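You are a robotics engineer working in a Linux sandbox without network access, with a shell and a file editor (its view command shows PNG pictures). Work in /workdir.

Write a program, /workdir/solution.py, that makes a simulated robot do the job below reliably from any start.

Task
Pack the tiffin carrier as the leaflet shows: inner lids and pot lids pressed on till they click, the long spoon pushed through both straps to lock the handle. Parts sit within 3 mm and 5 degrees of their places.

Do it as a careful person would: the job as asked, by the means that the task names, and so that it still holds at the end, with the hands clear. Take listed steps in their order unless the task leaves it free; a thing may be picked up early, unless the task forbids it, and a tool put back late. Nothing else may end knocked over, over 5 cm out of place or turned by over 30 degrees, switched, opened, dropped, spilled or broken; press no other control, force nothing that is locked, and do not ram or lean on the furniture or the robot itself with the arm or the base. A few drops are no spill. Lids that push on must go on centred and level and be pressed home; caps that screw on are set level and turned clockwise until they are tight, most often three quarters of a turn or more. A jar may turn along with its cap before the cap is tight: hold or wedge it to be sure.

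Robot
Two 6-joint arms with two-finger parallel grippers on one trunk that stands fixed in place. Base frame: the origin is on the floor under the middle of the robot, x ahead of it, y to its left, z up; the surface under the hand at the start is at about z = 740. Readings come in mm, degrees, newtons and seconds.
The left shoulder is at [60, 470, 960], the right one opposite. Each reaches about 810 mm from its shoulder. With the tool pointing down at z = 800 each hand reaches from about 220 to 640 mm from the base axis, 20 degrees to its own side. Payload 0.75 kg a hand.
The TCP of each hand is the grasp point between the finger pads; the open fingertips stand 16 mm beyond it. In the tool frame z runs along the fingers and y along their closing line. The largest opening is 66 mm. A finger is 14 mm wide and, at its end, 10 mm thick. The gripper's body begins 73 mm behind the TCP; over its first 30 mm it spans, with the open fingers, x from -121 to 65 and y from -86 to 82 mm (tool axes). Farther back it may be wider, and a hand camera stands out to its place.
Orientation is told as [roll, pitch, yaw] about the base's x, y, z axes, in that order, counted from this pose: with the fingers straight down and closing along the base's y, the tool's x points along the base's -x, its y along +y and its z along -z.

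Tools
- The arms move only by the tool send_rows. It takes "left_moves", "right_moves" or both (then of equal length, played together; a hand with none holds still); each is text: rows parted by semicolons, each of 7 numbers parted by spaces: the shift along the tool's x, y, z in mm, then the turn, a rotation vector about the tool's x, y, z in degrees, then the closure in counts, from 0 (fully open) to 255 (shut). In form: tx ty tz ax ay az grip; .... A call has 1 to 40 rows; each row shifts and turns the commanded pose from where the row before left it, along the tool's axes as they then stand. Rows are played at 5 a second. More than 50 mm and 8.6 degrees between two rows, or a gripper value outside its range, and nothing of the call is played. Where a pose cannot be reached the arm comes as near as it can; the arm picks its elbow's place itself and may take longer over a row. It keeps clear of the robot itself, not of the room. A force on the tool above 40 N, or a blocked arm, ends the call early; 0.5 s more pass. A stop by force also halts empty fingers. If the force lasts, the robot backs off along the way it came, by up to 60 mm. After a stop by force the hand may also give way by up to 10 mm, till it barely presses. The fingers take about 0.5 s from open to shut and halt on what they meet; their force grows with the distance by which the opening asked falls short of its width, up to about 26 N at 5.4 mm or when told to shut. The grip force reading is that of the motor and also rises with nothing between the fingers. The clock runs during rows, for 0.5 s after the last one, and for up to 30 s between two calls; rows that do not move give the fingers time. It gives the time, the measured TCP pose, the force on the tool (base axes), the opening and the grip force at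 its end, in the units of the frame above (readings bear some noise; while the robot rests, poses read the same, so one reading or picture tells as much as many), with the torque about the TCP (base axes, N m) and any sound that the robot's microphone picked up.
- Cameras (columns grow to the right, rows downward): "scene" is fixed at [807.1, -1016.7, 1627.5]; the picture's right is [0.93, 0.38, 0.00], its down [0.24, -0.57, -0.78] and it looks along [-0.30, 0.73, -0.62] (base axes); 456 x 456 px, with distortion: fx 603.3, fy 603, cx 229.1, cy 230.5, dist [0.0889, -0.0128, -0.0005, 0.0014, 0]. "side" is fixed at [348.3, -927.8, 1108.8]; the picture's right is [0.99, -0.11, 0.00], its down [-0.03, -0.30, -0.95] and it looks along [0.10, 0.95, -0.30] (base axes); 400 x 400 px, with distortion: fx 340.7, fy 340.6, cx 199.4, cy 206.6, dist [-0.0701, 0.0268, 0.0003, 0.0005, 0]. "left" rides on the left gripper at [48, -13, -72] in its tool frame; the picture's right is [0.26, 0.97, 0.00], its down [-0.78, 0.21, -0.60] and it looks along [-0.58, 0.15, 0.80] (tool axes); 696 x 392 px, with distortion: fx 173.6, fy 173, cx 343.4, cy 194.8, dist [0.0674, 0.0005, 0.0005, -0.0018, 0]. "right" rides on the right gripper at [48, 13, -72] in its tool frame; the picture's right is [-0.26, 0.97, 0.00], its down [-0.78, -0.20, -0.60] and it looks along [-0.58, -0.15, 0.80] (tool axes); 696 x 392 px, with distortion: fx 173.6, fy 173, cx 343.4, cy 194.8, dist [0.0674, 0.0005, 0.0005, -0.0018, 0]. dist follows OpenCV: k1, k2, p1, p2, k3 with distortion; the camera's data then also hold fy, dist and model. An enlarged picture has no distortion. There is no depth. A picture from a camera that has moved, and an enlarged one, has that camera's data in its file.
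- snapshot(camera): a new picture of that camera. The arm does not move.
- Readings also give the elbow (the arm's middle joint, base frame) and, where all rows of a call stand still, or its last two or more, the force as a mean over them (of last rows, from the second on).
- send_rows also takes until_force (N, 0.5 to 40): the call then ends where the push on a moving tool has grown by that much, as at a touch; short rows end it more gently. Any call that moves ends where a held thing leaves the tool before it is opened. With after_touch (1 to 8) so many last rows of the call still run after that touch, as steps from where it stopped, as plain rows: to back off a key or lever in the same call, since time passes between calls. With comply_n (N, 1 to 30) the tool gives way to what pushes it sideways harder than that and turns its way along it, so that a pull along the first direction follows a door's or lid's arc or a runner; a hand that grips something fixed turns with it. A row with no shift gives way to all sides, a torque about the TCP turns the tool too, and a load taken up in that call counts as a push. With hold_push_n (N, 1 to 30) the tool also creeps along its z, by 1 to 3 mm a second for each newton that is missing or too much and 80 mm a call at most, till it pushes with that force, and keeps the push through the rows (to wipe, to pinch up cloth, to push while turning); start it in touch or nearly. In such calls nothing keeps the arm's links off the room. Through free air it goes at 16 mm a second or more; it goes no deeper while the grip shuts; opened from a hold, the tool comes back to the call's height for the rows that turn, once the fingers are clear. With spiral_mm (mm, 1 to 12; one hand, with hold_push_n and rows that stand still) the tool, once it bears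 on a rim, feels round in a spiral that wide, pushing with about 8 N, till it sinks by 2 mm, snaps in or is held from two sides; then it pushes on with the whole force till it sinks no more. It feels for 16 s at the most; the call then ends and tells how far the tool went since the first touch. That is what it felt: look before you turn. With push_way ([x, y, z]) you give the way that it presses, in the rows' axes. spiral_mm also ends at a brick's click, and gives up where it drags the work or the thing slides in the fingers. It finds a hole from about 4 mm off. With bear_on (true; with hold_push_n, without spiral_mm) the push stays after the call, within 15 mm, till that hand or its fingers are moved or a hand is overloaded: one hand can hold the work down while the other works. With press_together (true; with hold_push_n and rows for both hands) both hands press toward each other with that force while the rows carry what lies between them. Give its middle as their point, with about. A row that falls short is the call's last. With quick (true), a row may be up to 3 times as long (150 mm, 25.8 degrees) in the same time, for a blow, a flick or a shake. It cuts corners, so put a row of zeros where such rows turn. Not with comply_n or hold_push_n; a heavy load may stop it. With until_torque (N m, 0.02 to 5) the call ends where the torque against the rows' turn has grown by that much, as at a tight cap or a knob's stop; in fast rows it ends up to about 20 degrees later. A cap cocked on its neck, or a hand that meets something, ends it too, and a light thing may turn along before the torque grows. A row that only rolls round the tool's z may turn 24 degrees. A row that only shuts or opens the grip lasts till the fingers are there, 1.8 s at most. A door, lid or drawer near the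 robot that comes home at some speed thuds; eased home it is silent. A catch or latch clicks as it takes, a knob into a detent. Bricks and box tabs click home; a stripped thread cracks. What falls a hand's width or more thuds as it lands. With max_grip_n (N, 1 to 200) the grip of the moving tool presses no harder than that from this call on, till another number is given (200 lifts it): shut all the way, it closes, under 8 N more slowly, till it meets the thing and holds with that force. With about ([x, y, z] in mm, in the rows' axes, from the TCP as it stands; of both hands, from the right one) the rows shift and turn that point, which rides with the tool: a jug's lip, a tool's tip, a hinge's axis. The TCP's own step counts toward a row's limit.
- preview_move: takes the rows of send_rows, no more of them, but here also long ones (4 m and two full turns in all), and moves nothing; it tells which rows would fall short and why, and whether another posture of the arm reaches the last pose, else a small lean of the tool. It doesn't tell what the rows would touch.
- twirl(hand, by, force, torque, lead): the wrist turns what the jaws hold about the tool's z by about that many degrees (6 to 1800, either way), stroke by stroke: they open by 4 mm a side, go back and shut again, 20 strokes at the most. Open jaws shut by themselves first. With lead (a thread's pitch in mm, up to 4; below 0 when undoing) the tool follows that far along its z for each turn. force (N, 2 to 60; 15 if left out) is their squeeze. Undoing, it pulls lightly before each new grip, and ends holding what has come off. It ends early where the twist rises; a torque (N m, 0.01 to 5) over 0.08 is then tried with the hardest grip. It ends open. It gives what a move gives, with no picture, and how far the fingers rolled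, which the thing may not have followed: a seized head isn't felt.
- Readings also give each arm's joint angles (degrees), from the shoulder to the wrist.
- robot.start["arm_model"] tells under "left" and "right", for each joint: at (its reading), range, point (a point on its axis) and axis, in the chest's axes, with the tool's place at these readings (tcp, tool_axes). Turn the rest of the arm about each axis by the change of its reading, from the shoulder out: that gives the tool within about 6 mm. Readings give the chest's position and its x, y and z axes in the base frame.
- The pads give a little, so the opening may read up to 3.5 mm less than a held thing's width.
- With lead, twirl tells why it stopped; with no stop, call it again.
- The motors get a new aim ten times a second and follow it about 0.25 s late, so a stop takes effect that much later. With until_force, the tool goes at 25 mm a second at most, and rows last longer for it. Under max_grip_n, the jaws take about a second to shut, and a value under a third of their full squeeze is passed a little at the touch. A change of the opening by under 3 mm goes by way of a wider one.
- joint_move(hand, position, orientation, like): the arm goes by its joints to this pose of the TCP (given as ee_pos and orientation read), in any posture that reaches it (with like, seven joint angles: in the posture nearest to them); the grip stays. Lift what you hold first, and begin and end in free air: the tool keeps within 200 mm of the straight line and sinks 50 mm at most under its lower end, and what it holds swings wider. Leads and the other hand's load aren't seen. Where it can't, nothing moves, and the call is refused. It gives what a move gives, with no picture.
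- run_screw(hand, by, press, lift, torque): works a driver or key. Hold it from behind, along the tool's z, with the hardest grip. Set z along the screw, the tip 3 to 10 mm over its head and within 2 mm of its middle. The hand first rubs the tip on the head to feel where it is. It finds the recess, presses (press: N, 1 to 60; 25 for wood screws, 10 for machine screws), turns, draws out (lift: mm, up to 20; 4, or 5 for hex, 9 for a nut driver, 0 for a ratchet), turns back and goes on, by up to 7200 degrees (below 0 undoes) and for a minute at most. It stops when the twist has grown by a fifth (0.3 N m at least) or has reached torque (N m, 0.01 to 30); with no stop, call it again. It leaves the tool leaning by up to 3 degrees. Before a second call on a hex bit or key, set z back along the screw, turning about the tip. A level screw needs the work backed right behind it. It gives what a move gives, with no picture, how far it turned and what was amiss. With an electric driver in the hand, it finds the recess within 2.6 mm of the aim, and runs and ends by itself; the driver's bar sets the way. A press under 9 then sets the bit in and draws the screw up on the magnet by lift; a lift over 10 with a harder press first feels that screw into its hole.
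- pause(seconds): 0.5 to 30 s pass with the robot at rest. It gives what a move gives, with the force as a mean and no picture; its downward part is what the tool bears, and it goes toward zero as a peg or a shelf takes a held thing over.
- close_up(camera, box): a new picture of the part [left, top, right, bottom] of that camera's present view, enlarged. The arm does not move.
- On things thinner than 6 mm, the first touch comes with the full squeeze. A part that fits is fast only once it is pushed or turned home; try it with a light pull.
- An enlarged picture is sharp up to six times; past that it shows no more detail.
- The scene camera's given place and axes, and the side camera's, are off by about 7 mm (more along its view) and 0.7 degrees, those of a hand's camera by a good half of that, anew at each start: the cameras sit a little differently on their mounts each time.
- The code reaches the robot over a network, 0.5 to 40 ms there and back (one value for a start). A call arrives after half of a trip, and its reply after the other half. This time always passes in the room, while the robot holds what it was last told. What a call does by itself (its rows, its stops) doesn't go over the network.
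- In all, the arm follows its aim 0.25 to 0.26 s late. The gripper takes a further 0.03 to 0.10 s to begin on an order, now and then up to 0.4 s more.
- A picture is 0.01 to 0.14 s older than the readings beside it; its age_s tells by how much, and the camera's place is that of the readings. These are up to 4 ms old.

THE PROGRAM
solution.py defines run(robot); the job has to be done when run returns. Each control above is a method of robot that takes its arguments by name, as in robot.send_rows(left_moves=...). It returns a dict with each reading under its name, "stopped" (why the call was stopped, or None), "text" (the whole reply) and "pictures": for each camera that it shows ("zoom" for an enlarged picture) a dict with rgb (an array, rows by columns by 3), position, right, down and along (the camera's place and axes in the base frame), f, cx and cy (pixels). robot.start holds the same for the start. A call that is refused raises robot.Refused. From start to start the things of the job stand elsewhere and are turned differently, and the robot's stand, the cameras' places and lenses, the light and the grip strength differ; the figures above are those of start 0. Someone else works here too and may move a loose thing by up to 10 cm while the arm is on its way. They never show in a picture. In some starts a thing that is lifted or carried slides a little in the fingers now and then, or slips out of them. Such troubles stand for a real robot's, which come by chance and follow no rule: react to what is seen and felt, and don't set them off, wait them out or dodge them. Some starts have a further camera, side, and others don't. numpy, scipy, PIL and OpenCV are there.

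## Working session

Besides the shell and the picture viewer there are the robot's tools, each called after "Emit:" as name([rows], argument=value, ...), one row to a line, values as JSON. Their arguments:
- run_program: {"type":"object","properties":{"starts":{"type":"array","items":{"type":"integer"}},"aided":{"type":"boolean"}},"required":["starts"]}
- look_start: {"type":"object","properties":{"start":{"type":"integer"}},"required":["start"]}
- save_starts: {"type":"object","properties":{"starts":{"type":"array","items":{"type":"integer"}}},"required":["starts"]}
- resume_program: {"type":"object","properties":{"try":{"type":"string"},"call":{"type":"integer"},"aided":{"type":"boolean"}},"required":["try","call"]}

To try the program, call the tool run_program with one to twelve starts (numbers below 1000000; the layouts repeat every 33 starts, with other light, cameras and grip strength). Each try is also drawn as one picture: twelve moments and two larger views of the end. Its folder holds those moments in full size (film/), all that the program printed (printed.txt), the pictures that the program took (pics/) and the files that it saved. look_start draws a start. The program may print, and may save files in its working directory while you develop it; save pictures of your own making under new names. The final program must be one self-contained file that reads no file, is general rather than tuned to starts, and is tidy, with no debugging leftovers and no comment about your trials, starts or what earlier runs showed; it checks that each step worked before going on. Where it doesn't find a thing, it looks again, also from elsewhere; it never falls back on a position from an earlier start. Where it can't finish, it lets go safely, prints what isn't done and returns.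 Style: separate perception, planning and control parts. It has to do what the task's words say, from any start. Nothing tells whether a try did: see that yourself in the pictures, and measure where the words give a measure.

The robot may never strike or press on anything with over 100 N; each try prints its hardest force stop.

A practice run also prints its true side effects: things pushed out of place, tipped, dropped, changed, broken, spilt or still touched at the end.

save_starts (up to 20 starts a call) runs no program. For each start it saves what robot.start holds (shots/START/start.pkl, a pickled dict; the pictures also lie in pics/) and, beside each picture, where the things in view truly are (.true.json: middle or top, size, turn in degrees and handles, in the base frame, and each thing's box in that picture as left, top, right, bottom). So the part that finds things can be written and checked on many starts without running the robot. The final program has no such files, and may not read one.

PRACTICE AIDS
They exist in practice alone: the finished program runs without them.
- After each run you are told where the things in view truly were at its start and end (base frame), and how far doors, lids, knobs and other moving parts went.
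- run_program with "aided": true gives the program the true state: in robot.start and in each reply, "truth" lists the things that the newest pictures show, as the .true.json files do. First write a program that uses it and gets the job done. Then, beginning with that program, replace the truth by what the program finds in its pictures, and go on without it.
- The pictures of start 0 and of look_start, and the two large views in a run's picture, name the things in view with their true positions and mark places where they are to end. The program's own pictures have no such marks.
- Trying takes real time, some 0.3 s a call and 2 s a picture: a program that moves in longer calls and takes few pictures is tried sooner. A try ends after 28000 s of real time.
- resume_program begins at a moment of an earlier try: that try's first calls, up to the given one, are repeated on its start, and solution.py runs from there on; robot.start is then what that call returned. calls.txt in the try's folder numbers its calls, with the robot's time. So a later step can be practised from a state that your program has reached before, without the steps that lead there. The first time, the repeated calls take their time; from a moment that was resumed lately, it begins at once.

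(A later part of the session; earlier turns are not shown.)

```bash
cd /workdir && cat src/c_perception.py src/d_planning.py
```

```text
# ======================================================================================
# Perception: models' edges fitted to the hand cameras' pictures
# ======================================================================================

def camera_pose(picture):
    u, _, v = np.linalg.svd(np.transpose([picture["right"], picture["down"], picture["along"]]))
    return pose(u @ v, picture["position"])


class Unknown:
    """Some numbers to be fitted: their present values and how far off zero they may be."""

    def __init__(self, spread):
        self.spread = np.array(spread, float)
        self.error = np.zeros(len(spread))


class ArmModel(Unknown):
    """Where a hand and its camera truly are, given the motors' readings.

    The errors are those of the joints' zeros, of the arm's foot and of the camera's mount.
    """

    def __init__(self, side, told_mount):
        super().__init__(np.r_[rad([0.7, 0.7, 0.7, 3, 3, 3]), [5, 5, 5], [4, 4, 4], rad([0.5, 0.5, 0.5])])
        self.side, self.told_mount = side, told_mount

    def tool(self, q):
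        return shift(*self.error[6:9]) @ forward(self.side, q + self.error[:6])

    def joints(self, T):
        return inverse(self.side, shift(*-self.error[6:9]) @ T) - self.error[:6]

    def mount(self):
        return shift(*self.error[9:12]) @ self.told_mount @ twist(np.r_[0, 0, 0, self.error[12:]])


class View:
    """An undistorted picture from a hand's camera."""

    def __init__(self, picture, model, opening):
        self.model, self.opening = model, opening
        self.q = inverse(model.side, camera_pose(picture) @ inv(model.told_mount))
        self.f, self.middle = picture["f"], np.array([picture["cx"], picture["cy"]])
        lab = cv2.cvtColor(np.asarray(picture["rgb"], np.float32) / 255, cv2.COLOR_RGB2Lab)
        self.lab = cv2.GaussianBlur(lab, (0, 0), 0.6)
        self.size = np.array(lab.shape[1::-1])

    def tool(self):
        return self.model.tool(self.q)

    def camera(self):
        return self.tool() @ self.model.mount()

    def pixels(self, points):
        """Pixels of points given in the camera's axes."""
        return points[..., :2] / np.maximum(points[..., 2:], 1) * self.f + self.middle

    def colours(self, pixels):
        return cv2.remap(self.lab, pixels.astype(np.float32), None, cv2.INTER_LINEAR, borderMode=cv2.BORDER_REPLICATE)

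    def shows(self, points, bodies=(), past_fingers=True):
        """Which points (camera's axes) are in the picture and behind none of the (shape, pose) bodies."""
        pixels = self.pixels(points)
        shown = (points[:, 2] > 15) & ((pixels > 3) & (pixels < self.size - 4)).all(1)
        nearer = points - 6 * unit(points)
        blockers = [(shape.hulls, inv(T), nearer, -0.8) for shape, T in bodies]
        if past_fingers:
            blockers.append((finger_hulls(round(self.opening)), self.model.mount(), points, 1.0))
        for hulls, from_camera, ends, swell in blockers:
            for hull in hulls:
                shown[shown] = ~hull.hides(from_camera[:3, 3], apply(from_camera, ends[shown]), swell)
        return shown


class Target(Unknown):
    """A rigid group of (shape, pose) parts. A held one has its pose in the tool's axes."""

    def __init__(self, parts, start, spread, held=False, pivot=(0, 0, 0)):
        super().__init__(np.r_[spread[:3], rad(spread[3:])])
        self.parts, self.start, self.held, self.pivot = parts, start, held, shift(*pivot)
        self.seen = self.agreement = 0.0

    def pose(self):
        return self.start @ self.pivot @ twist(self.error) @ inv(self.pivot)

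    def in_camera(self, view):
        return inv(view.model.mount() if self.held else view.camera()) @ self.pose()

    def bodies(self, view):
        T = self.in_camera(view)
        return [(shape, T @ part) for shape, part in self.parts]

    def edges(self, view, bodies):
        """The edges that show: their points, tangents and outward ways in the camera's axes, and looks."""
        rows = []
        for shape, T in self.bodies(view):
            rows.append(silhouette(shape.edges, T))
        rows = np.concatenate(rows)
        return rows[view.shows(rows[:, :3], bodies)]


class Fingers(Target):
    """The fingertips, whose place in the picture tells how the camera sits on the hand."""

    def __init__(self):
        super().__init__([], np.eye(4), np.zeros(6), held=True)

    def edges(self, view, bodies):
        return silhouette(finger_edges(view.opening), self.in_camera(view))


def silhouette(edges, T):
    """Of a shape's edges, those that part a face seen from a face turned away, as the camera has them."""
    eye = inv(T)[:3, 3] - edges[:, :3]
    edges = edges[(edges[:, 3:6] * eye).sum(1) * (edges[:, 6:9] * eye).sum(1) < 0]
    one, other = edges[:, 3:6] @ T[:3, :3].T, edges[:, 6:9] @ T[:3, :3].T
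    return np.c_[apply(T, edges[:, :3]), unit(np.cross(one, other)), unit(one + other), edges[:, 9]]


FINEST_MM, FINEST_PIXELS = 0.3, 0.5
OUTWARD_CHANGE = {DARK: [1, 0, 0], GREEN: [0, 1, 0], BLUE: [0, 0, 1]}


def edge_strengths(profiles, looks):
    """How much each place on the colour profiles looks like the edge that is sought there."""
    change = profiles[:, 8:-4] - profiles[:, 4:-8]
    strength = norm(change, axis=2)
    for look, way in OUTWARD_CHANGE.items():
        strength[looks == look] = change[looks == look] @ way
    light = cv2.blur(profiles[..., 0], (3, 1))
    sides = light[:, :-12], light[:, 12:]
    bright = light[:, 6:-6] - 0.7 * np.maximum(*sides) - 0.3 * np.minimum(*sides)
    strength[looks == BEAD] = 1.5 * bright[looks == BEAD]
    return strength


class Match:
    """Where a target's edges may truly lie in a view, and how the unknowns would move them.

    Distances count in steps across the edge, each the finest that the picture and the models allow.
    """

    def __init__(self, view, target, bodies, unknowns, reach=None):
        edges = target.edges(view, bodies)
        across = np.cross(edges[:, 3:6], unit(edges[:, :3]))
        edges = edges[norm(across, axis=1) > 0.12]
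        points, pixels = edges[:, :3], view.pixels(edges[:, :3])
        along = unit(view.pixels(points + 0.1 * edges[:, 3:6]) - pixels)
        normal = along[:, ::-1] * [-1, 1]
        normal *= np.sign((normal * (view.pixels(points + 0.1 * edges[:, 6:9]) - pixels)).sum(1, keepdims=True))
        gradient = np.c_[normal, -(normal * points[:, :2]).sum(1) / points[:, 2]] * view.f / points[:, 2:]
        step = np.maximum(FINEST_PIXELS, FINEST_MM * norm(gradient, axis=1))[:, None]
        self.rates = self.differentiate(view, target, unknowns, points, gradient / step)
        self.target, self.view, self.pixels, self.count = target, view, pixels, len(points)
        if reach is None:
            spread = np.concatenate([unknown.spread for unknown in unknowns])
            reach = min(2.5 * norm(self.rates * spread, axis=1).max(initial=0) + 4, 90)
        offsets = np.arange(-int(reach) - 7, int(reach) + 8)
        self.offsets, self.strengths = np.zeros((2, self.count, 6))
        if self.count:
            lines = pixels[:, None] + offsets[:, None] * (step * normal)[:, None]
            profiles = sum(view.colours(lines + k * (step * along)[:, None]) for k in (-2.5, 0, 2.5)) / 3
            self.pick_peaks(edge_strengths(profiles, edges[:, 9]), offsets[7:-7])

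    @staticmethod
    def differentiate(view, target, unknowns, points, gradient):
        back = inv(target.in_camera(view))
        columns = []
        for unknown in unknowns:
            for k, spread in enumerate(unknown.spread):
                if unknown is target or unknown is view.model:
                    unknown.error[k] += 1e-5
                    moved = apply(target.in_camera(view) @ back, points)
                    unknown.error[k] -= 1e-5
                    columns.append(((moved - points) * gradient).sum(1) / 1e-5)
                else:
                    columns.append(np.zeros(len(points)))
        return np.transpose(columns)

    def pick_peaks(self, strength, offsets):
        before, here, after = strength[:, :-2], strength[:, 1:-1], strength[:, 2:]
        peaks = np.where((here > before) & (here >= after), np.maximum(here - 1.5, 0), 0)
        exact = offsets + 0.5 * (after - before) / np.maximum(2 * here - before - after, 1e-3)
        best = np.argsort(-peaks, axis=1)[:, :6]
        peaks = np.take_along_axis(peaks, best, 1)
        self.offsets, self.strengths = np.take_along_axis(exact, best, 1) * (peaks > 0), peaks / (peaks + 5)


def stack(matches):
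    return [np.concatenate([getattr(m, name) for m in matches]) for name in ("rates", "offsets", "strengths")]


def scatter_search(rates, offsets, strengths, spread):
    """The change of the unknowns that lays most edges on peaks, by ever finer random trials."""
    random = np.random.default_rng(0)
    keep = random.permutation(len(rates))[:160]
    rates, offsets, strengths = (a[keep].astype(np.float32) for a in (rates * spread, offsets, strengths))
    stiffness = rates.T @ rates / len(rates)
    trials = 1.2 * random.normal(size=(1500, len(spread)))
    for width in np.geomspace(max(np.sqrt(np.trace(stiffness)) / 4, 1.5), 1.2, 4):
        misses = (trials.astype(np.float32) @ rates.T)[..., None] - offsets
        score = (strengths / (1 + (misses / width)**2)).max(2).mean(1) - 0.004 * (trials**2).sum(1)
        best = trials[np.argsort(-score)[:25]]
        jitter = np.linalg.cholesky(np.linalg.inv(8 * stiffness / width**2 + 3 * np.eye(len(spread))))
        trials = np.r_[best, np.repeat(best, 16, axis=0) + random.normal(size=(400, len(spread))) @ jitter.T]
    return best[0] * spread


def pull_to_peaks(rates, offsets, strengths, spread, error, widths):
    """The change of the unknowns that draws the edges onto the peaks near them, and its covariance."""
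    rates, change = rates * spread, np.zeros(len(spread))
    for width in widths:
        misses = offsets - (rates @ change)[:, None]
        pulls = strengths**2 * np.exp(-0.5 * (misses / width)**2)
        pulls /= (pulls.sum(1, keepdims=True) + 0.08) * max(width, 3.0)**2
        stiffness = rates.T @ (rates * pulls.sum(1)[:, None]) + np.eye(len(spread))
        change += np.linalg.solve(stiffness, rates.T @ (pulls * misses).sum(1) - change - error / (spread + 1e-9))
    return change * spread, np.linalg.inv(stiffness) * np.outer(spread, spread)


def fit(views, targets, others=(), unknowns=None, widths=(3, 2, 1.5), search=True):
    """Fits the targets (or other unknowns) to the views; `others` are targets that only hide things.

    Each target is told how many edge points were `seen` and what share of them found `agreement`.
    """
    unknowns = unknowns or targets

    def match(chosen, free, reach):
        matches = []
        for view in views:
            bodies = [body for target in [*targets, *others] for body in target.bodies(view)]
            matches += [Match(view, target, bodies, free, reach) for target in chosen]
        return matches

    for target in targets if search else ():
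        rates, offsets, strengths = stack(match([target], [target], None))
        if len(rates) > 8:
            target.error += scatter_search(rates, offsets, strengths, target.spread)
    for width in widths:
        matches = match(targets, unknowns, 2.5 * width + 3)
        spread, error = (np.concatenate([getattr(u, name) for u in unknowns]) for name in ("spread", "error"))
        change, covariance = pull_to_peaks(*stack(matches), spread, error, [width] * 6)
        ends = np.cumsum([len(unknown.spread) for unknown in unknowns])[:-1]
        for unknown, part, doubt in zip(unknowns, np.split(change, ends), np.split(np.sqrt(np.diag(covariance)), ends)):
            unknown.error, unknown.doubt = unknown.error + part, doubt
    for target in targets:
        rates, offsets, strengths = stack([m for m in matches if m.target is target])
        near = np.abs(offsets - (rates @ change)[:, None]) < 2.0
        target.seen, target.agreement = len(rates), (near & (strengths > 0.25)).any(1).sum() / max(len(rates), 1)
    return matches


# ======================================================================================
# Planning
# ======================================================================================

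JOINT_LOW = rad([-120, -95, 36, -120, 18, -163])
JOINT_HIGH = rad([120, 67, 165, 120, 118, 163])
AMPLE, ROUTE_ROOM = 14.0, 24.0
UNREACHABLE = -99.0


def joint_margin(side, poses):
    """How far inside their limits the joints stay, in degrees."""
    q = inverse(side, poses)
    return deg(np.minimum(q - JOINT_LOW, JOINT_HIGH - q)).min(-1)


def nearest_to_hulls(poses, cloud, hulls, limit):
    """For each pose of the hulls, the distance to the cloud, up to a limit."""
    nearest = np.full(len(poses), limit)
    corners = np.concatenate([hull.corners for hull in hulls])
    low, high = corners.min(0) - limit, corners.max(0) + limit
    middles = poses[:, :3, :3] @ ((low + high) / 2) + poses[:, :3, 3]
    reach = norm(high - low) / 2
    cloud = cloud[((cloud > middles.min(0) - reach) & (cloud < middles.max(0) + reach)).all(1)]
    local = (cloud.astype(np.float32) - poses[:, None, :3, 3].astype(np.float32)) @ poses[:, :3, :3].astype(np.float32)
    which, index = np.nonzero(((local > low) & (local < high)).all(2))
    if len(which):
        np.minimum.at(nearest, which, np.min([hull.distance(local[which, index]) for hull in hulls], axis=0))
    return nearest


def lowest(poses, hulls):
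    corners = np.concatenate([hull.corners for hull in hulls])
    return (poses[:, 2, :3] @ corners.T).min(1) + poses[:, 2, 3]


class Room:
    """Answers how much room a hand, and what it holds, has among the things."""

    def __init__(self, things, fixtures, touched=None):
        self.cloud = np.concatenate([thing.cloud() for thing in things if thing is not touched] + [fixtures])
        self.all = self.cloud if touched is None else np.concatenate([self.cloud, touched.cloud()])
        self.tall = self.cloud[self.cloud[:, 2] > BOARD_TOP + 80][::3]

    def for_hand(self, side, poses, opening, limit=AMPLE, slack=0.0):
        """Clearance at each pose; the fingers may touch the thing that is to be touched."""
        room = np.full(len(poses), UNREACHABLE)
        ok = joint_margin(side, poses) > -slack
        if ok.any():
            T, fingers, body = poses[ok], finger_hulls(round(opening)), body_hulls(side)
            room[ok] = np.min([nearest_to_hulls(T, self.cloud, fingers, limit), nearest_to_hulls(T, self.all, body, limit),
                               lowest(T, body) - BOARD_TOP, lowest(T, fingers) - TABLE_TOP,
                               self.for_forearm(side, T)], axis=0)
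        return room

    def for_forearm(self, side, poses):
        wrist = wrist_of(poses)[:, None]
        along = elbow_of(side, inverse(side, poses))[:, None] - wrist
        f = np.clip(((self.tall - wrist) * along).sum(2) / FOREARM**2, 0, 1)
        return norm(self.tall - wrist - f[..., None] * along, axis=2).min(1) - 45

    def for_thing(self, shape, poses, limit=AMPLE):
        return np.minimum(nearest_to_hulls(poses, self.cloud, shape.hulls, limit), lowest(poses, shape.hulls) - BOARD_TOP)


def merit(side, room, poses):
    """Rates ways (last axis) by their least clearance and by how easy they are on the arm."""
    q = inverse(side, poses)
    strain = np.maximum(0, 62 - deg(q[..., 2])).max(-1) / 8 + np.maximum(0, 35 - deg(q[..., 4])).max(-1) / 8
    least = room.min(-1)
    return np.where(least > 0, 6 * np.log1p(np.maximum(least, 0)) - strain - 0.4 * q[..., -1, 5]**2, UNREACHABLE)


BACK_OFF = 70.0
ENTRY = 130.0


def approaches(grasped):
    """The tool's way to grasp poses, along its own axis."""
    return grasped[:, None] @ np.array([shift(z=-d) for d in (BACK_OFF, 45, 20, 0)])


def entry_ways(step, frame):
    """The ways of a thing to its seat, as shifts from the seat in the base frame."""
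    if step.kind == "spoon":
        return [np.outer([175, 130, 80, 40, 0], frame[:3, 0])]
    above = STRAP_TOP + 25 - step.seat[2, 3]
    if step.kind == "handle":
        return [np.outer([above, above / 2, 0], [0, 0, 1])]
    rise = {"tier": 20, "carrier lid": 18, "inner lid": 38, "pot": 64, "pot lid": 44}[step.kind]
    rise = max(rise, 68 - step.seat[2, 3])
    ways = [np.r_[np.outer([ENTRY, 95, 60, 30, 0], sign * frame[:3, 1]) + [0, 0, rise],
                  np.outer([rise * 0.6, rise * 0.3, 0], [0, 0, 1])] for sign in (-1, 1)]
    return ways


def shifted(poses, way):
    """Each pose moved by each shift of a way."""
    out = np.repeat(poses[:, None], len(way), axis=1)
    out[..., :3, 3] += way
    return out


def rate_picks(room, side, thing, grasp):
    grasped = thing.pose @ thing.shape.symmetries() @ grasp.pose
    ways = np.concatenate([shifted(grasped, np.outer([60, 30], [0, 0, 1])), approaches(grasped)], axis=1)
    clearance = room.for_hand(side, ways.reshape(-1, 4, 4), grasp.open_to).reshape(ways.shape[:2])
    return grasped, merit(side, clearance, ways)


def rate_places(room, side, shape, seat, hold, opening, way):
    """Rates the turns of a thing on its seat, for a hold (the tool's pose in the thing's axes)."""
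    seated = seat @ shape.symmetries() @ hold
    ways = shifted(seated, way)
    clearance = room.for_hand(side, ways.reshape(-1, 4, 4), opening).reshape(ways.shape[:2])
    rating = merit(side, clearance, ways)
    start = room.for_thing(shape, shifted(seat[None], way[:1])[0])[0]
    return seated, rating - (AMPLE - start) / 2


@dataclass
class Plan:
    side: str
    grasp: Grasp
    pick: np.ndarray
    place: np.ndarray
    way: np.ndarray
    rating: float


def plan_transfers(room, thing, seat, ways, sides=("left", "right")):
    """Plans to take a thing to a seat with one hand, best first."""
    plans = []
    for side, grasp in itertools.product(sides, thing.shape.grasps):
        picks, pick_ratings = rate_picks(room, side, thing, grasp)
        if pick_ratings.max() <= UNREACHABLE:
            continue
        for way in ways:
            places, place_ratings = rate_places(room, side, thing.shape, seat, grasp.pose, grasp.free_at, way)
            swing = np.abs(inverse(side, picks)[:, None, 5] - inverse(side, places)[None, :, 5])
            total = pick_ratings[:, None] + place_ratings - grasp.cost - 0.5 * swing
            i, j = np.unravel_index(total.argmax(), total.shape)
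            if min(pick_ratings[i], place_ratings[j]) > UNREACHABLE / 2:
                plans.append(Plan(side, grasp, picks[i], places[j], way, total[i, j]))
    return sorted(plans, key=lambda plan: -plan.rating)


class Router:
    """Finds a clear way between two tool poses by growing two trees of moves towards each other.

    An empty hand moves by its joints. A `load` (a shape and its pose in the tool's axes) is kept
    level: the hand only shifts and turns about the vertical.
    """

    def __init__(self, room, side, A, B, opening, load=None):
        self.room, self.side, self.opening, self.load = room, side, opening, load
        self.random = np.random.default_rng(0)
        if load is None:
            self.scale = np.array([500, 500, 400, 200, 200, 100.0])
            self.ends = inverse(side, np.array([A, B])) * self.scale
            self.low, self.high = JOINT_LOW * self.scale, JOINT_HIGH * self.scale
        else:
            x, y, z, w = Rotation.from_matrix(B[:3, :3] @ A[:3, :3].T).as_quat()
            change = inverse(side, B) - inverse(side, A)
            expected = change[0] - change[5] - 0.5 * change[3]
            swing = expected + wrap(2 * np.arctan2(z, w) - expected)
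            self.attitudes = A, turn("z", -swing) @ B
            self.ends = np.array([[*A[:3, 3], 0, 0], [*B[:3, 3], 120 * swing, 30]])
            self.low = self.ends.min(0) - [150, 150, 0, 120, 0]
            self.high = self.ends.max(0) + [100, 150, 150, 120, 0]
        self.end_rooms = self.clearance(self.poses(self.ends))

    def poses(self, states):
        if self.load is None:
            return forward(self.side, states / self.scale)
        T = turn("z", states[:, 3] / 120) @ blend(*self.attitudes, states[:, 4] / 30)
        T[:, :3, 3] = states[:, :3]
        return T

    def clearance(self, poses):
        free = self.room.for_hand(self.side, poses, self.opening, ROUTE_ROOM, slack=2.0)
        if self.load is None:
            return free
        return np.minimum(free, self.room.for_thing(self.load[0], poses @ self.load[1], ROUTE_ROOM))

    def stretch(self, a, b):
        """The states from a towards b, as far as they are clear, and whether they reach b."""
        states = np.linspace(a, b, int(norm(b - a) / 16) + 2)
        away = norm(states[:, None] - self.ends, axis=2)
        needed = np.minimum(ROUTE_ROOM, (self.end_rooms + 0.12 * away).min(1)) - 2
        for i in range(1, len(states), 10):
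            blocked = self.clearance(self.poses(states[i:i + 10])) < needed[i:i + 10]
            if blocked.any():
                return states[:i + blocked.argmax()], False
        return states, True

    def search(self):
        trees = [[[end]] for end in self.ends]
        for attempt in range(400):
            near = self.ends[0] + self.random.random() * (self.ends[1] - self.ends[0])
            aim = near + self.random.normal(size=len(near)) * min(60 + 4 * attempt, 250)
            aim = self.ends[1] if attempt == 0 else np.clip(aim, self.low, self.high)
            branches = {}
            for k in (attempt % 2, 1 - attempt % 2):
                branch = min(trees[k], key=lambda path: norm(path[-1] - aim))
                states, arrived = self.stretch(branch[-1], aim)
                aim = states[-1] if arrived else states[max(len(states) - 2, 0)]
                branches[k] = branch + [aim]
                trees[k].append(branches[k])
            if arrived:
                return branches[0] + branches[1][::-1][1:]
        return None

    def shorten(self, path):
        for _ in range(12 * (len(path) > 2)):
            along = np.r_[0, np.cumsum(norm(np.diff(path, axis=0), axis=1) + 1e-6)]
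            cut = np.sort(np.clip(self.random.uniform(-0.15, 1.15, 2), 0, 1)) * along[-1]
            a, b = (np.array([np.interp(s, along, c) for c in np.transpose(path)]) for s in cut)
            if ((along > cut[0]) & (along < cut[1])).any() and self.stretch(a, b)[1]:
                path = ([p for p, s in zip(path, along) if s < cut[0]] + [a, b]
                        + [p for p, s in zip(path, along) if s > cut[1]])
        return path

    def route(self):
        """The tool's poses along the way, or None if there is none."""
        path = self.search() if self.end_rooms.min() > UNREACHABLE else None
        if path is None:
            return None
        path = self.shorten(path)
        return self.poses(np.concatenate([np.linspace(a, b, int(norm(b - a) / 10) + 2)[1:]
                                          for a, b in zip(path[:-1], path[1:])]))
```

```bash
cd /workdir && for f in dev/pv.py dev/data.py dev/cal1.py dev/fingerfit.py dev/c2.py dev/e7.py dev/e9.py dev/e10.py dev/truthworld.py; do echo "#### $f"; cat $f; done
```

```text
#### dev/pv.py
import sys,time; sys.path.insert(0,'/workdir/dev')
from data import *
exec(''.join(open('/workdir/'+f).read() for f in ['src/a_geometry.py','src/b_things.py','src/c_perception.py','src/d_planning.py','dev/truthworld.py']))
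np.set_printoptions(precision=1,suppress=True,linewidth=200)
def toolpose(r,h): return pose(Rotation.from_euler('xyz',r[h+'_orientation'],degrees=True).as_matrix()@DOWN[:3,:3],r[h+'_ee_pos'])
def survey(run):
    log,pics=load(run); st=log[0][2]
    models={h:ArmModel(h,inv(toolpose(st,h))@camera_pose(st['pictures'][h])) for h in('left','right')}
    V={h:[View(p,models[h],p['read'][h+'_grip_width']) for p in pics if p['cam']==h and 'dist' not in p][:11] for h in models}
    truth={(t['name'],tuple(t['centre'])):t for p in pics+[st] for t in p['truth'] or []}
    return models,V,list(truth.values())
def draw(view,matches=(),k=1,hulls=False):
    im=(255*cv2.cvtColor(view.lab,cv2.COLOR_Lab2BGR).clip(0,1)**.8).astype(np.uint8); im=cv2.resize(im,None,fx=k,fy=k,interpolation=cv2.INTER_CUBIC)
    for m in matches:
        if m.view is view:
            ok=((np.abs(m.offsets)<2)&(m.strengths>.25)).any(1)
            for p,o in zip(m.pixels,ok): cv2.circle(im,tuple((((p+.5)*k-.5)*16).astype(int)),12,(0,255,0) if o else (0,0,255),-1,cv2.LINE_AA,4)
    if hulls:
        for h in finger_hulls(round(view.opening)):
            c=np.concatenate([np.linspace(a,b,12) for a in h.corners for b in h.corners]); C=apply(inv(view.model.mount()),c); C=C[C[:,2]>5]
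            cv2.polylines(im,[cv2.convexHull((view.pixels(C)*k).astype(np.int32))],True,(0,255,255),1)
    return im
def sheet(ims,cols,out='/tmp/m.png',scale=1):
    h=max(i.shape[0] for i in ims); w=max(i.shape[1] for i in ims); ims=[np.pad(i,((0,h-i.shape[0]),(0,w-i.shape[1]),(0,0))) for i in ims]
    while len(ims)%cols: ims.append(ims[0]*0)
    cv2.imwrite(out,cv2.resize(np.vstack([np.hstack(ims[i:i+cols]) for i in range(0,len(ims),cols)]),None,fx=scale,fy=scale,interpolation=cv2.INTER_AREA))
#### dev/data.py
import glob,pickle,os,cv2,numpy as np,json
def load(run):
    """pictures of a run (c2 Link log) with the last readings"""
    log=pickle.load(open(run+'/log.pkl','rb'))
    files=sorted(f for f in glob.glob(run+'/pics/*.png') if not os.path.basename(f).startswith('000'))
    out=[];last=log[0][2];k=0
    for n,kw,r in log[1:]:
        if 'left_ee_pos' in r: last=r
        if n in('snapshot','close_up'):
            p=dict(list(r['pictures'].values())[0]); p['rgb']=cv2.imread(files[k])[...,::-1].copy(); p['file']=files[k]; p['cam']=kw['camera']; p['read']=last; p['truth']=r.get('truth'); k+=1
            out.append(p)
    return log,out
#### dev/cal1.py
exec(open('/workdir/dev/pv.py').read())
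FP=pickle.load(open('dev/finger.pkl','rb'))[1]; out={}
for run in sorted(glob.glob('runs/017_*')):
    models,V,truth=survey(run); b=[t for t in truth if t['name']=='blue board'][0]; t0=time.time()
    board=Target([(SHAPES['board'],np.eye(4))],shift(*b['centre'][:2],750)@turn('z',rad(b['yaw']))@shift(12,-15),[30,30,0,0,0,2])
    views=V['left'][:8]+V['right'][:8]
    for h in models: models[h].error[9:12]=FP[(run,h)][:3]
    M=fit(views,[board],unknowns=[board,*models.values()],widths=(35,20,10,5,2.5,1.5),search=False)
    print(run[9:],'%.2f'%board.agreement,board.pose()[:2,3]-b['centre'][:2],'%.1fs'%(time.time()-t0))
    for h,m in models.items(): print('   ',h[0],deg(m.error[:6]),m.error[6:9],m.error[9:12],deg(m.error[12:]),'finger-bundle',FP[(run,h)][:3]-m.error[9:12],m.doubt[9:12]); out[(run,h)]=m.error
    if run.endswith('10'): sheet([draw(v,M,hulls=True) for v in views[:3]+views[8:14]],3,scale=.8)
pickle.dump(out,open('dev/cal1.pkl','wb'))
#### dev/fingerfit.py
import sys; sys.path.insert(0,'/workdir/dev')
from data import *
exec(open('src/a_geometry.py').read())
np.set_printoptions(precision=2,suppress=True,linewidth=200)
def campose(p):
    u,s,v=np.linalg.svd(np.array([p['right'],p['down'],p['along']]).T); return pose(u@v,p['position'])
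def toolpose(r,h): return pose(Rotation.from_euler('xyz',r[h+'_orientation'],degrees=True).as_matrix()@DOWN[:3,:3],r[h+'_ee_pos'])
D=[];M={}
for run in sorted(glob.glob('runs/017_*')):
    log,pics=load(run)
    for h in('left','right'):
        P=[p for p in pics if p['cam']==h and 'dist' not in p]
        m=np.mean([inv(toolpose(p['read'],h))@campose(p) for p in P],0); M.setdefault(h,[]).append(m)
        S=[]
        for p in P[8:11]:
            g=cv2.GaussianBlur(p['rgb'].astype(np.float32).max(2),(0,0),.8); dark=(g<110).astype(np.uint8)
            dark=cv2.morphologyEx(dark,cv2.MORPH_OPEN,np.ones((3,3),np.uint8))
            cs=[c[:,0] for c in cv2.findContours(dark,cv2.RETR_EXTERNAL,cv2.CHAIN_APPROX_NONE)[0] if len(c)>400]
            c=np.concatenate(cs).astype(float); c=c[(c[:,0]>3)&(c[:,0]<692)&(c[:,1]<g.shape[0]-4)][::4]
            S.append((p,c,p['read'][h+'_grip_width']))
        D.append((run,h,m,S))
for h in M: print(h,np.mean(M[h],0).round(4),np.std(M[h],0)[:3].round(3), [s[2] for s in D[0][3]])
def outline(g,m,x,p,w,sgn,dmax):
    pts=[]
    for d in(0,dmax):
        for a,b,c,e in (g[:4],g[4:8]):
            for sx in(1,-1): pts.append([sx*(a+b*d),sgn*(w/2+c+e*d),16-d])
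    C=apply(inv(shift(*x[:3])@m@twist(np.r_[0,0,0,rad(x[3:6])])),np.array(pts)); uv=C[:,:2]/C[:,2:]*p['f']+[p['cx'],p['cy']]
    return uv
def sd(uv,c):
    H=ConvexHull(uv); return (c@H.equations[:,:2].T+H.equations[:,2]).max(1)
def res_cam(g,x,m,S,sel):
    return np.concatenate([np.minimum(*[sd(outline(g,m,x,p,w,s,45),c[k]) for s in(1,-1)])+.5 for (p,c,w),k in zip(S,sel)])
g=np.array([4,.3,0,.08,4,.3,2,.45]); X=np.zeros((len(D),6))
def select(g,x,m,S,tol): return [np.minimum(*[sd(outline(g,m,x,p,w,s,22),c) for s in(1,-1)])<tol for p,c,w in S]
for it,tol in enumerate((40,15,6,3)):
    sel=[select(g,X[i],d[2],d[3],tol) for i,d in enumerate(D)]
    def res(z):
        g=z[:8];X=z[8:].reshape(-1,6)
        return np.concatenate([np.r_[res_cam(g,X[i],d[2],d[3],sel[i]),X[i]/[2,2,2,.15,.15,.15]] for i,d in enumerate(D)])
    from scipy.sparse import lil_matrix
    n=[sum(k.sum() for k in s)+6 for s in sel]; sp=lil_matrix((sum(n),8+6*len(D))); sp[:,:8]=1; o=0
    for i,k in enumerate(n): sp[o:o+k,8+6*i:14+6*i]=1; o+=k
    r=least_squares(res,np.r_[g,X.ravel()],jac_sparsity=sp,loss='soft_l1',f_scale=max(1,tol/6),max_nfev=25,x_scale='jac')
    g=r.x[:8];X=r.x[8:].reshape(-1,6); print(g,np.median(np.abs(r.fun)))
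for d,x in zip(D,X): print(d[0][9:],d[1],x)
print('mean',X[::2].mean(0),X[1::2].mean(0),'sd',X.std(0))
pickle.dump((g,{(d[0],d[1]):x for d,x in zip(D,X)}),open('dev/finger.pkl','wb'))
ims=[]
for i in (0,1,4,5):
    for p,c,w in D[i][3]:
        im=(255*(p['rgb'][...,::-1]/255.)**.6).astype(np.uint8)
        for s in(1,-1):
            uv=outline(g,D[i][2],X[i],p,w,s,35)
            for a in range(4): cv2.line(im,tuple(uv[a].round().astype(int)),tuple(uv[a+4].round().astype(int)),(0,0,255),1)
        ims.append(cv2.resize(im,(556,312),interpolation=cv2.INTER_AREA))
cv2.imwrite('/tmp/m.png',np.vstack([np.hstack(ims[i:i+3]) for i in range(0,12,3)]))
#### dev/c2.py
import pickle,time
np.set_printoptions(linewidth=200,suppress=True,precision=1)
TH={'left':([1,-.4,-.3,-2.9,-1.1,-.9],[-7.4,3.7,-3.8]),'right':([.1,.5,-.1,-.8,.3,-3.2],[-1,-.6,.7])}
PLAY=rad([.15,.7,.45,.15,.2,.15])
def counts(w): return int(round(np.interp(w,[0,10,17,33,49,66],[255,220,190,128,64,0])))
def paced(keys,speed):
    poses=densify(keys,1.5,rad(.4)); d=np.diff(poses[:,:3,3],axis=0)
    a=np.arccos(np.clip((np.einsum('nij,nij->n',poses[1:,:3,:3],poses[:-1,:3,:3])-1)/2,-1,1))
    ds=np.maximum(np.maximum(norm(d,axis=1),a*280),1e-6); s=np.r_[0,np.cumsum(ds)]
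    real=np.nonzero(norm(d,axis=1)>.05)[0]; limit=np.full(len(s),float(speed)); limit[[0,-1]]=4
    if len(real)>1:
        kink=norm(np.diff(unit(d[real]),axis=0),axis=1); limit[real[1:]]=np.minimum(limit[real[1:]],np.maximum(4,6/(kink+1e-6)))
    v=np.sqrt((limit[None]**2+2*7*np.abs(s[:,None]-s[None])).min(1)); v=np.minimum(v,speed)
    t=np.r_[0,np.cumsum(ds*2/(v[1:]+v[:-1]))]; n=int(np.ceil(t[-1]-.01)) or 1
    return poses[np.minimum(np.searchsorted(t,np.arange(1,n+1)*t[-1]/n-1e-9),len(t)-1)]
class Link:
    def __init__(s,robot): s.r=robot; s.last=robot.start; s.log=[('start',{},s.slim(robot.start))]; s.truth=robot.start.get('truth')
    def slim(s,r): return {k:({c:{a:b for a,b in p.items() if a!='rgb'} for c,p in v.items()} if k=='pictures' else v) for k,v in r.items()}
    def call(s,name,**kw):
        r=getattr(s.r,name)(**kw); s.log.append((name,kw,s.slim(r)))
        if 'left_ee_pos' in r: s.last=r
        if r.get('truth'): s.truth=r['truth']
        known=('stops','left','right','chest','t','stopped','text','pictures','truth')
        for line in r['text'].split('\n'):
            if not line.startswith(known) and name=='send_rows': print('  >>',line[:200])
        return r
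    def save(s): pickle.dump(s.log,open('log.pkl','wb'))
    def zoom(s,cam,P,k):
        if not hasattr(s,'pic'): s.pic={}
        if cam not in s.pic: s.pic[cam]=s.call('snapshot',camera=cam)['pictures'][cam]
        pic=s.pic[cam]
        d=np.array(P)-pic['position']; Rm=np.array([pic['right'],pic['down'],pic['along']])
        K=np.array([[pic['f'],0,pic['cx']],[0,pic['fy'],pic['cy']],[0,0,1]])
        u,v=cv2.projectPoints((Rm@d)[None],np.zeros(3),np.zeros(3),K,np.array(pic['dist']))[0].ravel()
        H,W=pic['rgb'].shape[:2]
        u=np.clip(u,W/k/2,W-W/k/2); v=np.clip(v,H/k/2,H-H/k/2)
        return s.call('close_up',camera=cam,box=[int(u-W/k/2),int(v-H/k/2),int(u+W/k/2),int(v+H/k/2)])
class Arm:
    def __init__(s,link,h):
        s.l=link; s.h=h; s.dq=rad(TH[h][0]); s.base=np.array(TH[h][1],float); s.grip=0
        s.bias=np.zeros(6); s.cmd=s.q
    def read(s,k): return s.l.last[s.h+'_'+k]
    @property
    def q(s): return inverse(s.h,pose(Rotation.from_euler('xyz',s.read('orientation'),degrees=True).as_matrix()@DOWN[:3,:3],s.read('ee_pos')))
    @property
    def T(s): return shift(*s.base)@forward(s.h,s.q+s.dq)
    def joints(s,T): return inverse(s.h,shift(*-s.base)@T)-s.dq
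    def send(s,cmds,**kw):
        rows=[]; A=forward(s.h,s.cmd)
        for c in cmds:
            B=forward(s.h,c); D=untwist(inv(A)@B); A=B
            rows.append(' '.join('%.4f'%v for v in (*D[:3],*deg(D[3:])))+' %d'%s.grip)
        for i in range(0,len(rows),40):
            r=s.l.call('send_rows',**{s.h+'_moves':';'.join(rows[i:i+40])},**kw)
            if r['stopped']:
                s.cmd=s.q+s.bias; print('  stopped:',r['stopped']); return r
        s.cmd=cmds[-1]
        return r
    def move(s,*Ts,speed=32,learn=True,start=None,**kw):
        A=s.T if start is None else start
        Q=s.joints(paced([A,*Ts],speed))
        at=s.joints(A); q0=s.q; lead=np.clip(s.cmd-at-s.bias,-PLAY,PLAY); cmds=[]
        if learn: s.bias=s.cmd-s.q-lead
        for q in Q:
            d=q-at; k=np.clip(np.abs(d)/rad(.12),0,1); lead=lead+k*(np.sign(d)*PLAY-lead); at=q
            cmds.append(q+lead+s.bias)
        r=s.send(cmds,**kw)
        if learn and not r['stopped']:
            moved=np.abs(s.q-q0)>rad(.15); far=np.abs(s.q-q0)>rad(3)
            s.bias+=np.where(far,.8,np.where(moved,.4,.25))*(Q[-1]-s.q)
        return r
    def err(s,T): return s.T[:3,3]-T[:3,3]
    def go(s,*Ts,tol=1.0,n=5,**kw):
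        r=s.move(*Ts,**kw); E=[norm(s.err(Ts[-1]))]
        while E[-1]>tol and len(E)<=n and not r['stopped']:
            r=s.move(Ts[-1]); E.append(norm(s.err(Ts[-1])))
        if tol<3: print('  go',np.array(E),'t %.0f'%r['t'])
        return r
    def glide(s,G,d,hs,**kw):
        for h in hs:
            r=s.move(shift(*d*h)@G,speed=4,**kw)
        return r
    def fingers(s,w,**kw):
        s.grip=counts(w); r=s.send([s.cmd],**kw); return r

def find_route(room,side,A,B,opening,pivot,load=None):
    r=Router(room,side,A,B,opening,load).route()
    return [A,*r]
#### dev/e7.py
def run(robot):
    l=Link(robot); arms={h:Arm(l,h) for h in('left','right')}
    l.call('snapshot',camera='scene')
    things,board=true_things(l.truth); fr=[t for t in things if t.kind=='frame'][0]; fix=box([140],span(-600,600,20),[833])
    def refresh(*ts,cam='scene'):
        l.call('snapshot',camera=cam)
        for t in ts:
            c=[x for x in l.truth if (NAME.get(x['name'],x['name'])==t.name)]
            if not c: print('  unseen',t.name); continue
            x=min(c,key=lambda x:norm(np.array(x['centre'])-t.place)); T=true_pose(dict(x,tilt=0),None)[1]
            if t.shape.turns==0: T=at(upright(t.pose),T[:3,3])
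            t.pose=T; t.info='%s tilt %s yaw %s z %s'%((t.place-fr.place).round(1),x.get('tilt'),x.get('yaw'),np.array(x['foot_top_z'])-750)
    for t in things:
        if t is not fr and norm((t.place-fr.place)[:2])<45: t.packed=True
    park={h:shift(280,s*450,1080)@tool(0,0) for h,s in(('left',1),('right',-1))}
    try:
        for h,a in arms.items(): a.go(shift(z=1080-a.T[2,3])@a.T,park[h],tol=9)
        todo=leaflet()[FIRST:]; tries=0
        while todo and tries<9:
            st=todo[0]; tries+=1
            th=[t for t in things if not t.packed and t.kind==st.kind and (t.name==st.name or 'lid' in st.kind)][0]
            seat=fr.pose@st.seat; room=Room(things,fix,th)
            p=plan_transfers(room,th,seat,entry_ways(st,fr.pose))[0]; a=arms[p.side]; print('==',st.name,p.side,len(l.log))
            o=arms['left' if p.side=='right' else 'right']
            if norm(o.err(park[o.h]))>30: o.go(*find_route(Room(things,fix),o.h,o.T,park[o.h],30,fr.place)[1:],tol=9)
            a.grip=counts(p.grasp.open_to); pre=p.pick@shift(z=-BACK_OFF)
            a.go(*find_route(Room(things,fix),a.h,a.T,pre,p.grasp.open_to,fr.place)[1:],tol=3); l.call('snapshot',camera=a.h)
            a.glide(p.pick,-p.pick[:3,2],(26,20,10,4,0)); print('  grasp err',a.err(p.pick)); a.fingers(0); print('  width',a.read('grip_width'),a.read('grip_force'))
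            hold=inv(th.pose)@a.T; up=shift(z=60)@p.pick
            a.move(shift(z=15)@p.pick,speed=6); print('  w',a.read('grip_width')); a.move(shift(z=35)@p.pick,speed=8); print('  w',a.read('grip_width')); a.move(up,speed=12); th.pose=a.T@inv(hold); refresh(th,cam=a.h); print('  lifted',th.info,'w',a.read('grip_width'),'F',a.read('force'))
            if a.read('grip_width')<1: a.fingers(20); refresh(th); continue
            todo.pop(0)
            ways=shifted(p.place[None],p.way if st.kind!='spoon' else np.outer([175,152,140,100,60,30,20,8,0],fr.pose[:3,0]))[0]
            keys=find_route(room,a.h,a.T,ways[0],p.grasp.width,fr.place,(th.shape,inv(p.grasp.pose)))
            a.go(*keys[1:],speed=24,tol=3); l.call('snapshot',camera=a.h)
            th.pose=a.T@inv(hold); refresh(th,fr); seat=fr.pose@st.seat; goal=ways[-1].copy()
            off=seat[:3,3]+p.way[0]-th.place+a.err(ways[0]); print('  in-hand offset',off,th.info); ways[:,:3,3]+=off; goal=ways[-1]
            if st.kind=='spoon':
                for T in ways[1:]:
                    a.move(T,speed=5); a.move(T); l.call('snapshot',camera=a.h); th.pose=a.T@inv(hold); refresh(th,fr); print('   ',th.info,a.read('force'))
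            else:
                hov=shift(z=(30 if st.kind=='handle' else 16))@goal
                a.move(*ways[1:-2],hov,speed=12); l.call('snapshot',camera=a.h); th.pose=a.T@inv(hold); refresh(th,fr); seat=fr.pose@st.seat
                off=np.r_[(seat[:3,3]-th.place+a.err(hov))[:2],0]; goal=shift(*off)@goal; hs=(27,24,21) if st.kind=='handle' else (13,10,7); hov=shift(z=hs[-1])@goal; print('  hover',th.info,off)
                a.glide(goal,np.array([0,0,1]),hs); prev=hov
                for dz in ((17,13,9) if st.kind=='handle' else ())+(4,1,-2,-5)+((-9,-13,-18,-24) if st.clicks else ()):
                    T=shift(z=dz)@goal; r=a.move(T,speed=3,learn=False,start=prev); prev=T
                    print('   dz',dz,'at',a.err(goal),'F',a.read('force'))
                    if r['stopped'] or r.get('heard'): break
                th.pose=a.T@inv(hold); refresh(th,fr); print('  pressed',th.info)
                if not r['stopped']: a.move(shift(z=0)@goal,speed=6,learn=False,start=prev)
            a.fingers(p.grasp.free_at)
            if st.kind=='spoon': a.go(shift(z=60)@a.T,tol=9)
            else: a.go(shift(z=max(25,p.way[0][2]))@goal,speed=10,tol=9)
            l.call('snapshot',camera=a.h); refresh(th,fr); th.packed=True; print('  placed',th.info,'frame',fr.place,fr.info); l.zoom('side',th.place,5)
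            if st.kind not in('spoon','handle'): a.go(shift(*p.way[0][:2])@a.T,tol=9)
    finally: l.save()
FIRST=8
#### dev/e9.py
def run(robot):
    l=Link(robot); arms={h:Arm(l,h) for h in('left','right')}
    l.call('snapshot',camera='scene')
    things,board=true_things(l.truth); fr=[t for t in things if t.kind=='frame'][0]; fix=box([140],span(-600,600,20),[833])
    def refresh(*ts,cam='scene'):
        l.call('snapshot',camera=cam)
        for t in ts:
            c=[x for x in l.truth if (NAME.get(x['name'],x['name'])==t.name)]
            if not c: print('  unseen',t.name); continue
            x=min(c,key=lambda x:norm(np.array(x['centre'])-t.place)); T=true_pose(dict(x,tilt=0),None)[1]
            if t.shape.turns==0: T=at(upright(t.pose),T[:3,3])
            t.pose=T; t.info='%s tilt %s yaw %s z %s'%((t.place-fr.place).round(1),x.get('tilt'),x.get('yaw'),np.array(x['foot_top_z'])-750)
    park={h:shift(280,s*450,1080)@tool(0,0) for h,s in(('left',1),('right',-1))}
    try:
        a=arms['left']; a.go(shift(z=40)@a.T,park['left'],tol=9)
        for st in leaflet()[11:]:
            th=[t for t in things if t.kind==st.kind][0]
            seat=fr.pose@st.seat; room=Room(things,fix,th)
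            p=plan_transfers(room,th,seat,entry_ways(st,fr.pose),sides=['right'])[0]; a=arms[p.side]; print('==',st.name,p.side,len(l.log),deg(inverse(p.side,p.place)))
            a.grip=counts(p.grasp.open_to); pre=p.pick@shift(z=-BACK_OFF)
            a.go(*find_route(Room(things,fix),a.h,a.T,pre,p.grasp.open_to,fr.place)[1:],tol=3); l.call('snapshot',camera=a.h)
            a.glide(p.pick,-p.pick[:3,2],(26,20,10,4,0)); print('  grasp err',a.err(p.pick)); a.fingers(0); print('  width',a.read('grip_width'),a.read('grip_force'))
            hold=inv(th.pose)@a.T; up=shift(z=60)@p.pick
            a.move(shift(z=15)@p.pick,speed=6); a.move(up,speed=12); th.pose=a.T@inv(hold); refresh(th,cam=a.h); print('  lifted',th.info,'w',a.read('grip_width'),'F',a.read('force'))
            if a.read('grip_width')<1: return
            ways=shifted(p.place[None],p.way if st.kind!='spoon' else np.outer([175,152,146,140,134,100,60,30,23,17,10,0],fr.pose[:3,0]))[0]
            keys=find_route(room,a.h,a.T,ways[0],p.grasp.width,fr.place,(th.shape,inv(p.grasp.pose)))
            a.go(*keys[1:],speed=24,tol=3); l.call('snapshot',camera=a.h); l.call('close_up',camera=a.h,box=[232,0,464,131])
            th.pose=a.T@inv(hold); refresh(th,fr); seat=fr.pose@st.seat
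            off=seat[:3,3]+p.way[0]-th.place+a.err(ways[0]); print('  in-hand offset',off,th.info); ways[:,:3,3]+=off; goal=ways[-1]
            if st.kind=='spoon':
                for T in ways[1:]:
                    a.move(T,speed=5); a.move(T); l.call('snapshot',camera=a.h); th.pose=a.T@inv(hold); refresh(th,fr); print('   ',th.info,a.err(T),a.read('force'))
                    l.zoom('side',fr.place+[0,0,236],4)
            else:
                X=fr.pose[:3,0]; up=np.array([0,0,1])
                for e in (3,-3,2,0):
                    G=shift(*X*e)@goal
                    a.move(shift(z=40)@G,speed=8); a.glide(G,up,(33,30,27)); refresh(th,fr); print('  e',e,'hover',th.info,a.err(goal)); prev=shift(z=27)@G
                    if e==3: l.call('snapshot',camera=a.h)
                    for dz,dx in ((22,0),(18,0),(18,2),(18,4),(18,-2),(18,-4),(18,0)):
                        T=shift(*X*dx+up*dz)@G; r=a.move(T,speed=2,learn=False,start=prev); prev=T
                        print('    ',dz,dx,'at',a.err(goal),'F',a.read('force'))
                    refresh(th,fr); print('   then',th.info,fr.place,fr.info); l.zoom('side',fr.place+[0,0,236],4)
                    if e: a.move(shift(z=30)@goal,speed=5,learn=False,start=prev)
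                for dz in (12,6,1,-2):
                    T=shift(z=dz)@goal; r=a.move(T,speed=3,learn=False,start=prev); prev=T
                    print('   dz',dz,'at',a.err(goal),'F',a.read('force'))
            a.fingers(p.grasp.free_at)
            a.go(shift(z=60)@a.T,tol=9)
            l.call('snapshot',camera=a.h); refresh(th,fr); th.packed=True; print('  placed',th.info,'frame',fr.place,fr.info); l.zoom('side',th.place,4)
    finally: l.save()
#### dev/e10.py
TH={'left':([0]*6,[0]*3),'right':([0]*6,[0]*3)}
S=[(300,400,1060,0,10,0),(430,430,1060,75,20,0),(520,330,1060,60,10,-15),(420,170,1060,70,25,0),(330,150,1060,0,25,0),(400,200,1060,-60,0,0),(500,380,1060,-40,0,20),(250,330,1080,20,0,-15)]
def run(robot):
    l=Link(robot); arms={h:Arm(l,h) for h in('left','right')}
    try:
        for h,k in(('left',-1),('right',1)):
            a=arms[h]; a.move(shift(z=1075-a.T[2,3])@a.T); a.move(shift(280,-k*450,1080)@tool(0,0))
        for h,k in(('left',-1),('right',1)):
            a=arms[h]; a.grip=255
            for x,y,z,hd,t,ln in S:
                a.move(shift(x,-k*y,z)@tool(rad(k*hd),rad(t),rad(k*ln))); l.call('close_up',camera=h,box=[0,0,696,392])
            a.move(shift(280,-k*450,1080)@tool(0,rad(55)))
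            for w in (0,33,66):
                a.fingers(w); l.call('close_up',camera=h,box=[227,120,459,251])
            l.call('snapshot',camera=h)
            a.move(shift(280,-k*450,1080)@tool(0,0))
        r=l.call('close_up',camera=h,box=[250,0,400,150]); print(r['pictures']['zoom']['rgb'].shape)
        l.call('snapshot',camera='scene')
    finally: l.save()
#### dev/truthworld.py
KIND={'carrier frame':'frame','carrier handle':'handle','long spoon':'spoon','spoon rest':'rest','inner lid':'inner lid','pot lid':'pot lid','carrier lid':'carrier lid'}
NAME={'spice powder pot':'spice pot','carrier frame':'frame','carrier handle':'handle','long spoon':'spoon','spoon rest':'rest'}
def true_pose(t,board):
    n=t['name']; k=KIND.get(n) or n.split()[-1]; c=np.array(t['centre'],float); T=turn('z',rad(t.get('yaw',0)))
    if k=='spoon': return k,shift(*c)@T
    if t.get('tilt'):
        d=(c[:2]-board[:2]); e=np.abs(d)-[175,430]; i=e.argmax(); o=np.zeros(3); o[i]=np.sign(d[i])
        T=twist(np.r_[0,0,0,np.cross([0,0,1],o)*rad(t['tilt'])])@T
    return k,shift(*c)@T@shift(z=-SHAPES[k].height/2)
def true_things(truth):
    b=([t for t in truth if t['name']=='blue board']+[dict(centre=[460,20,745],yaw=-90)])[0]; board=np.array(b['centre']); out=[]
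    for t in truth:
        if t is b or not (t['name'] in KIND or t['name'].split()[-1] in ('tier','pot')): continue
        k,T=true_pose(t,board); out.append(Thing(NAME.get(t['name'],t['name']),k,T))
    return out,shift(*board[:2],750)@turn('z',rad(b['yaw']))
```

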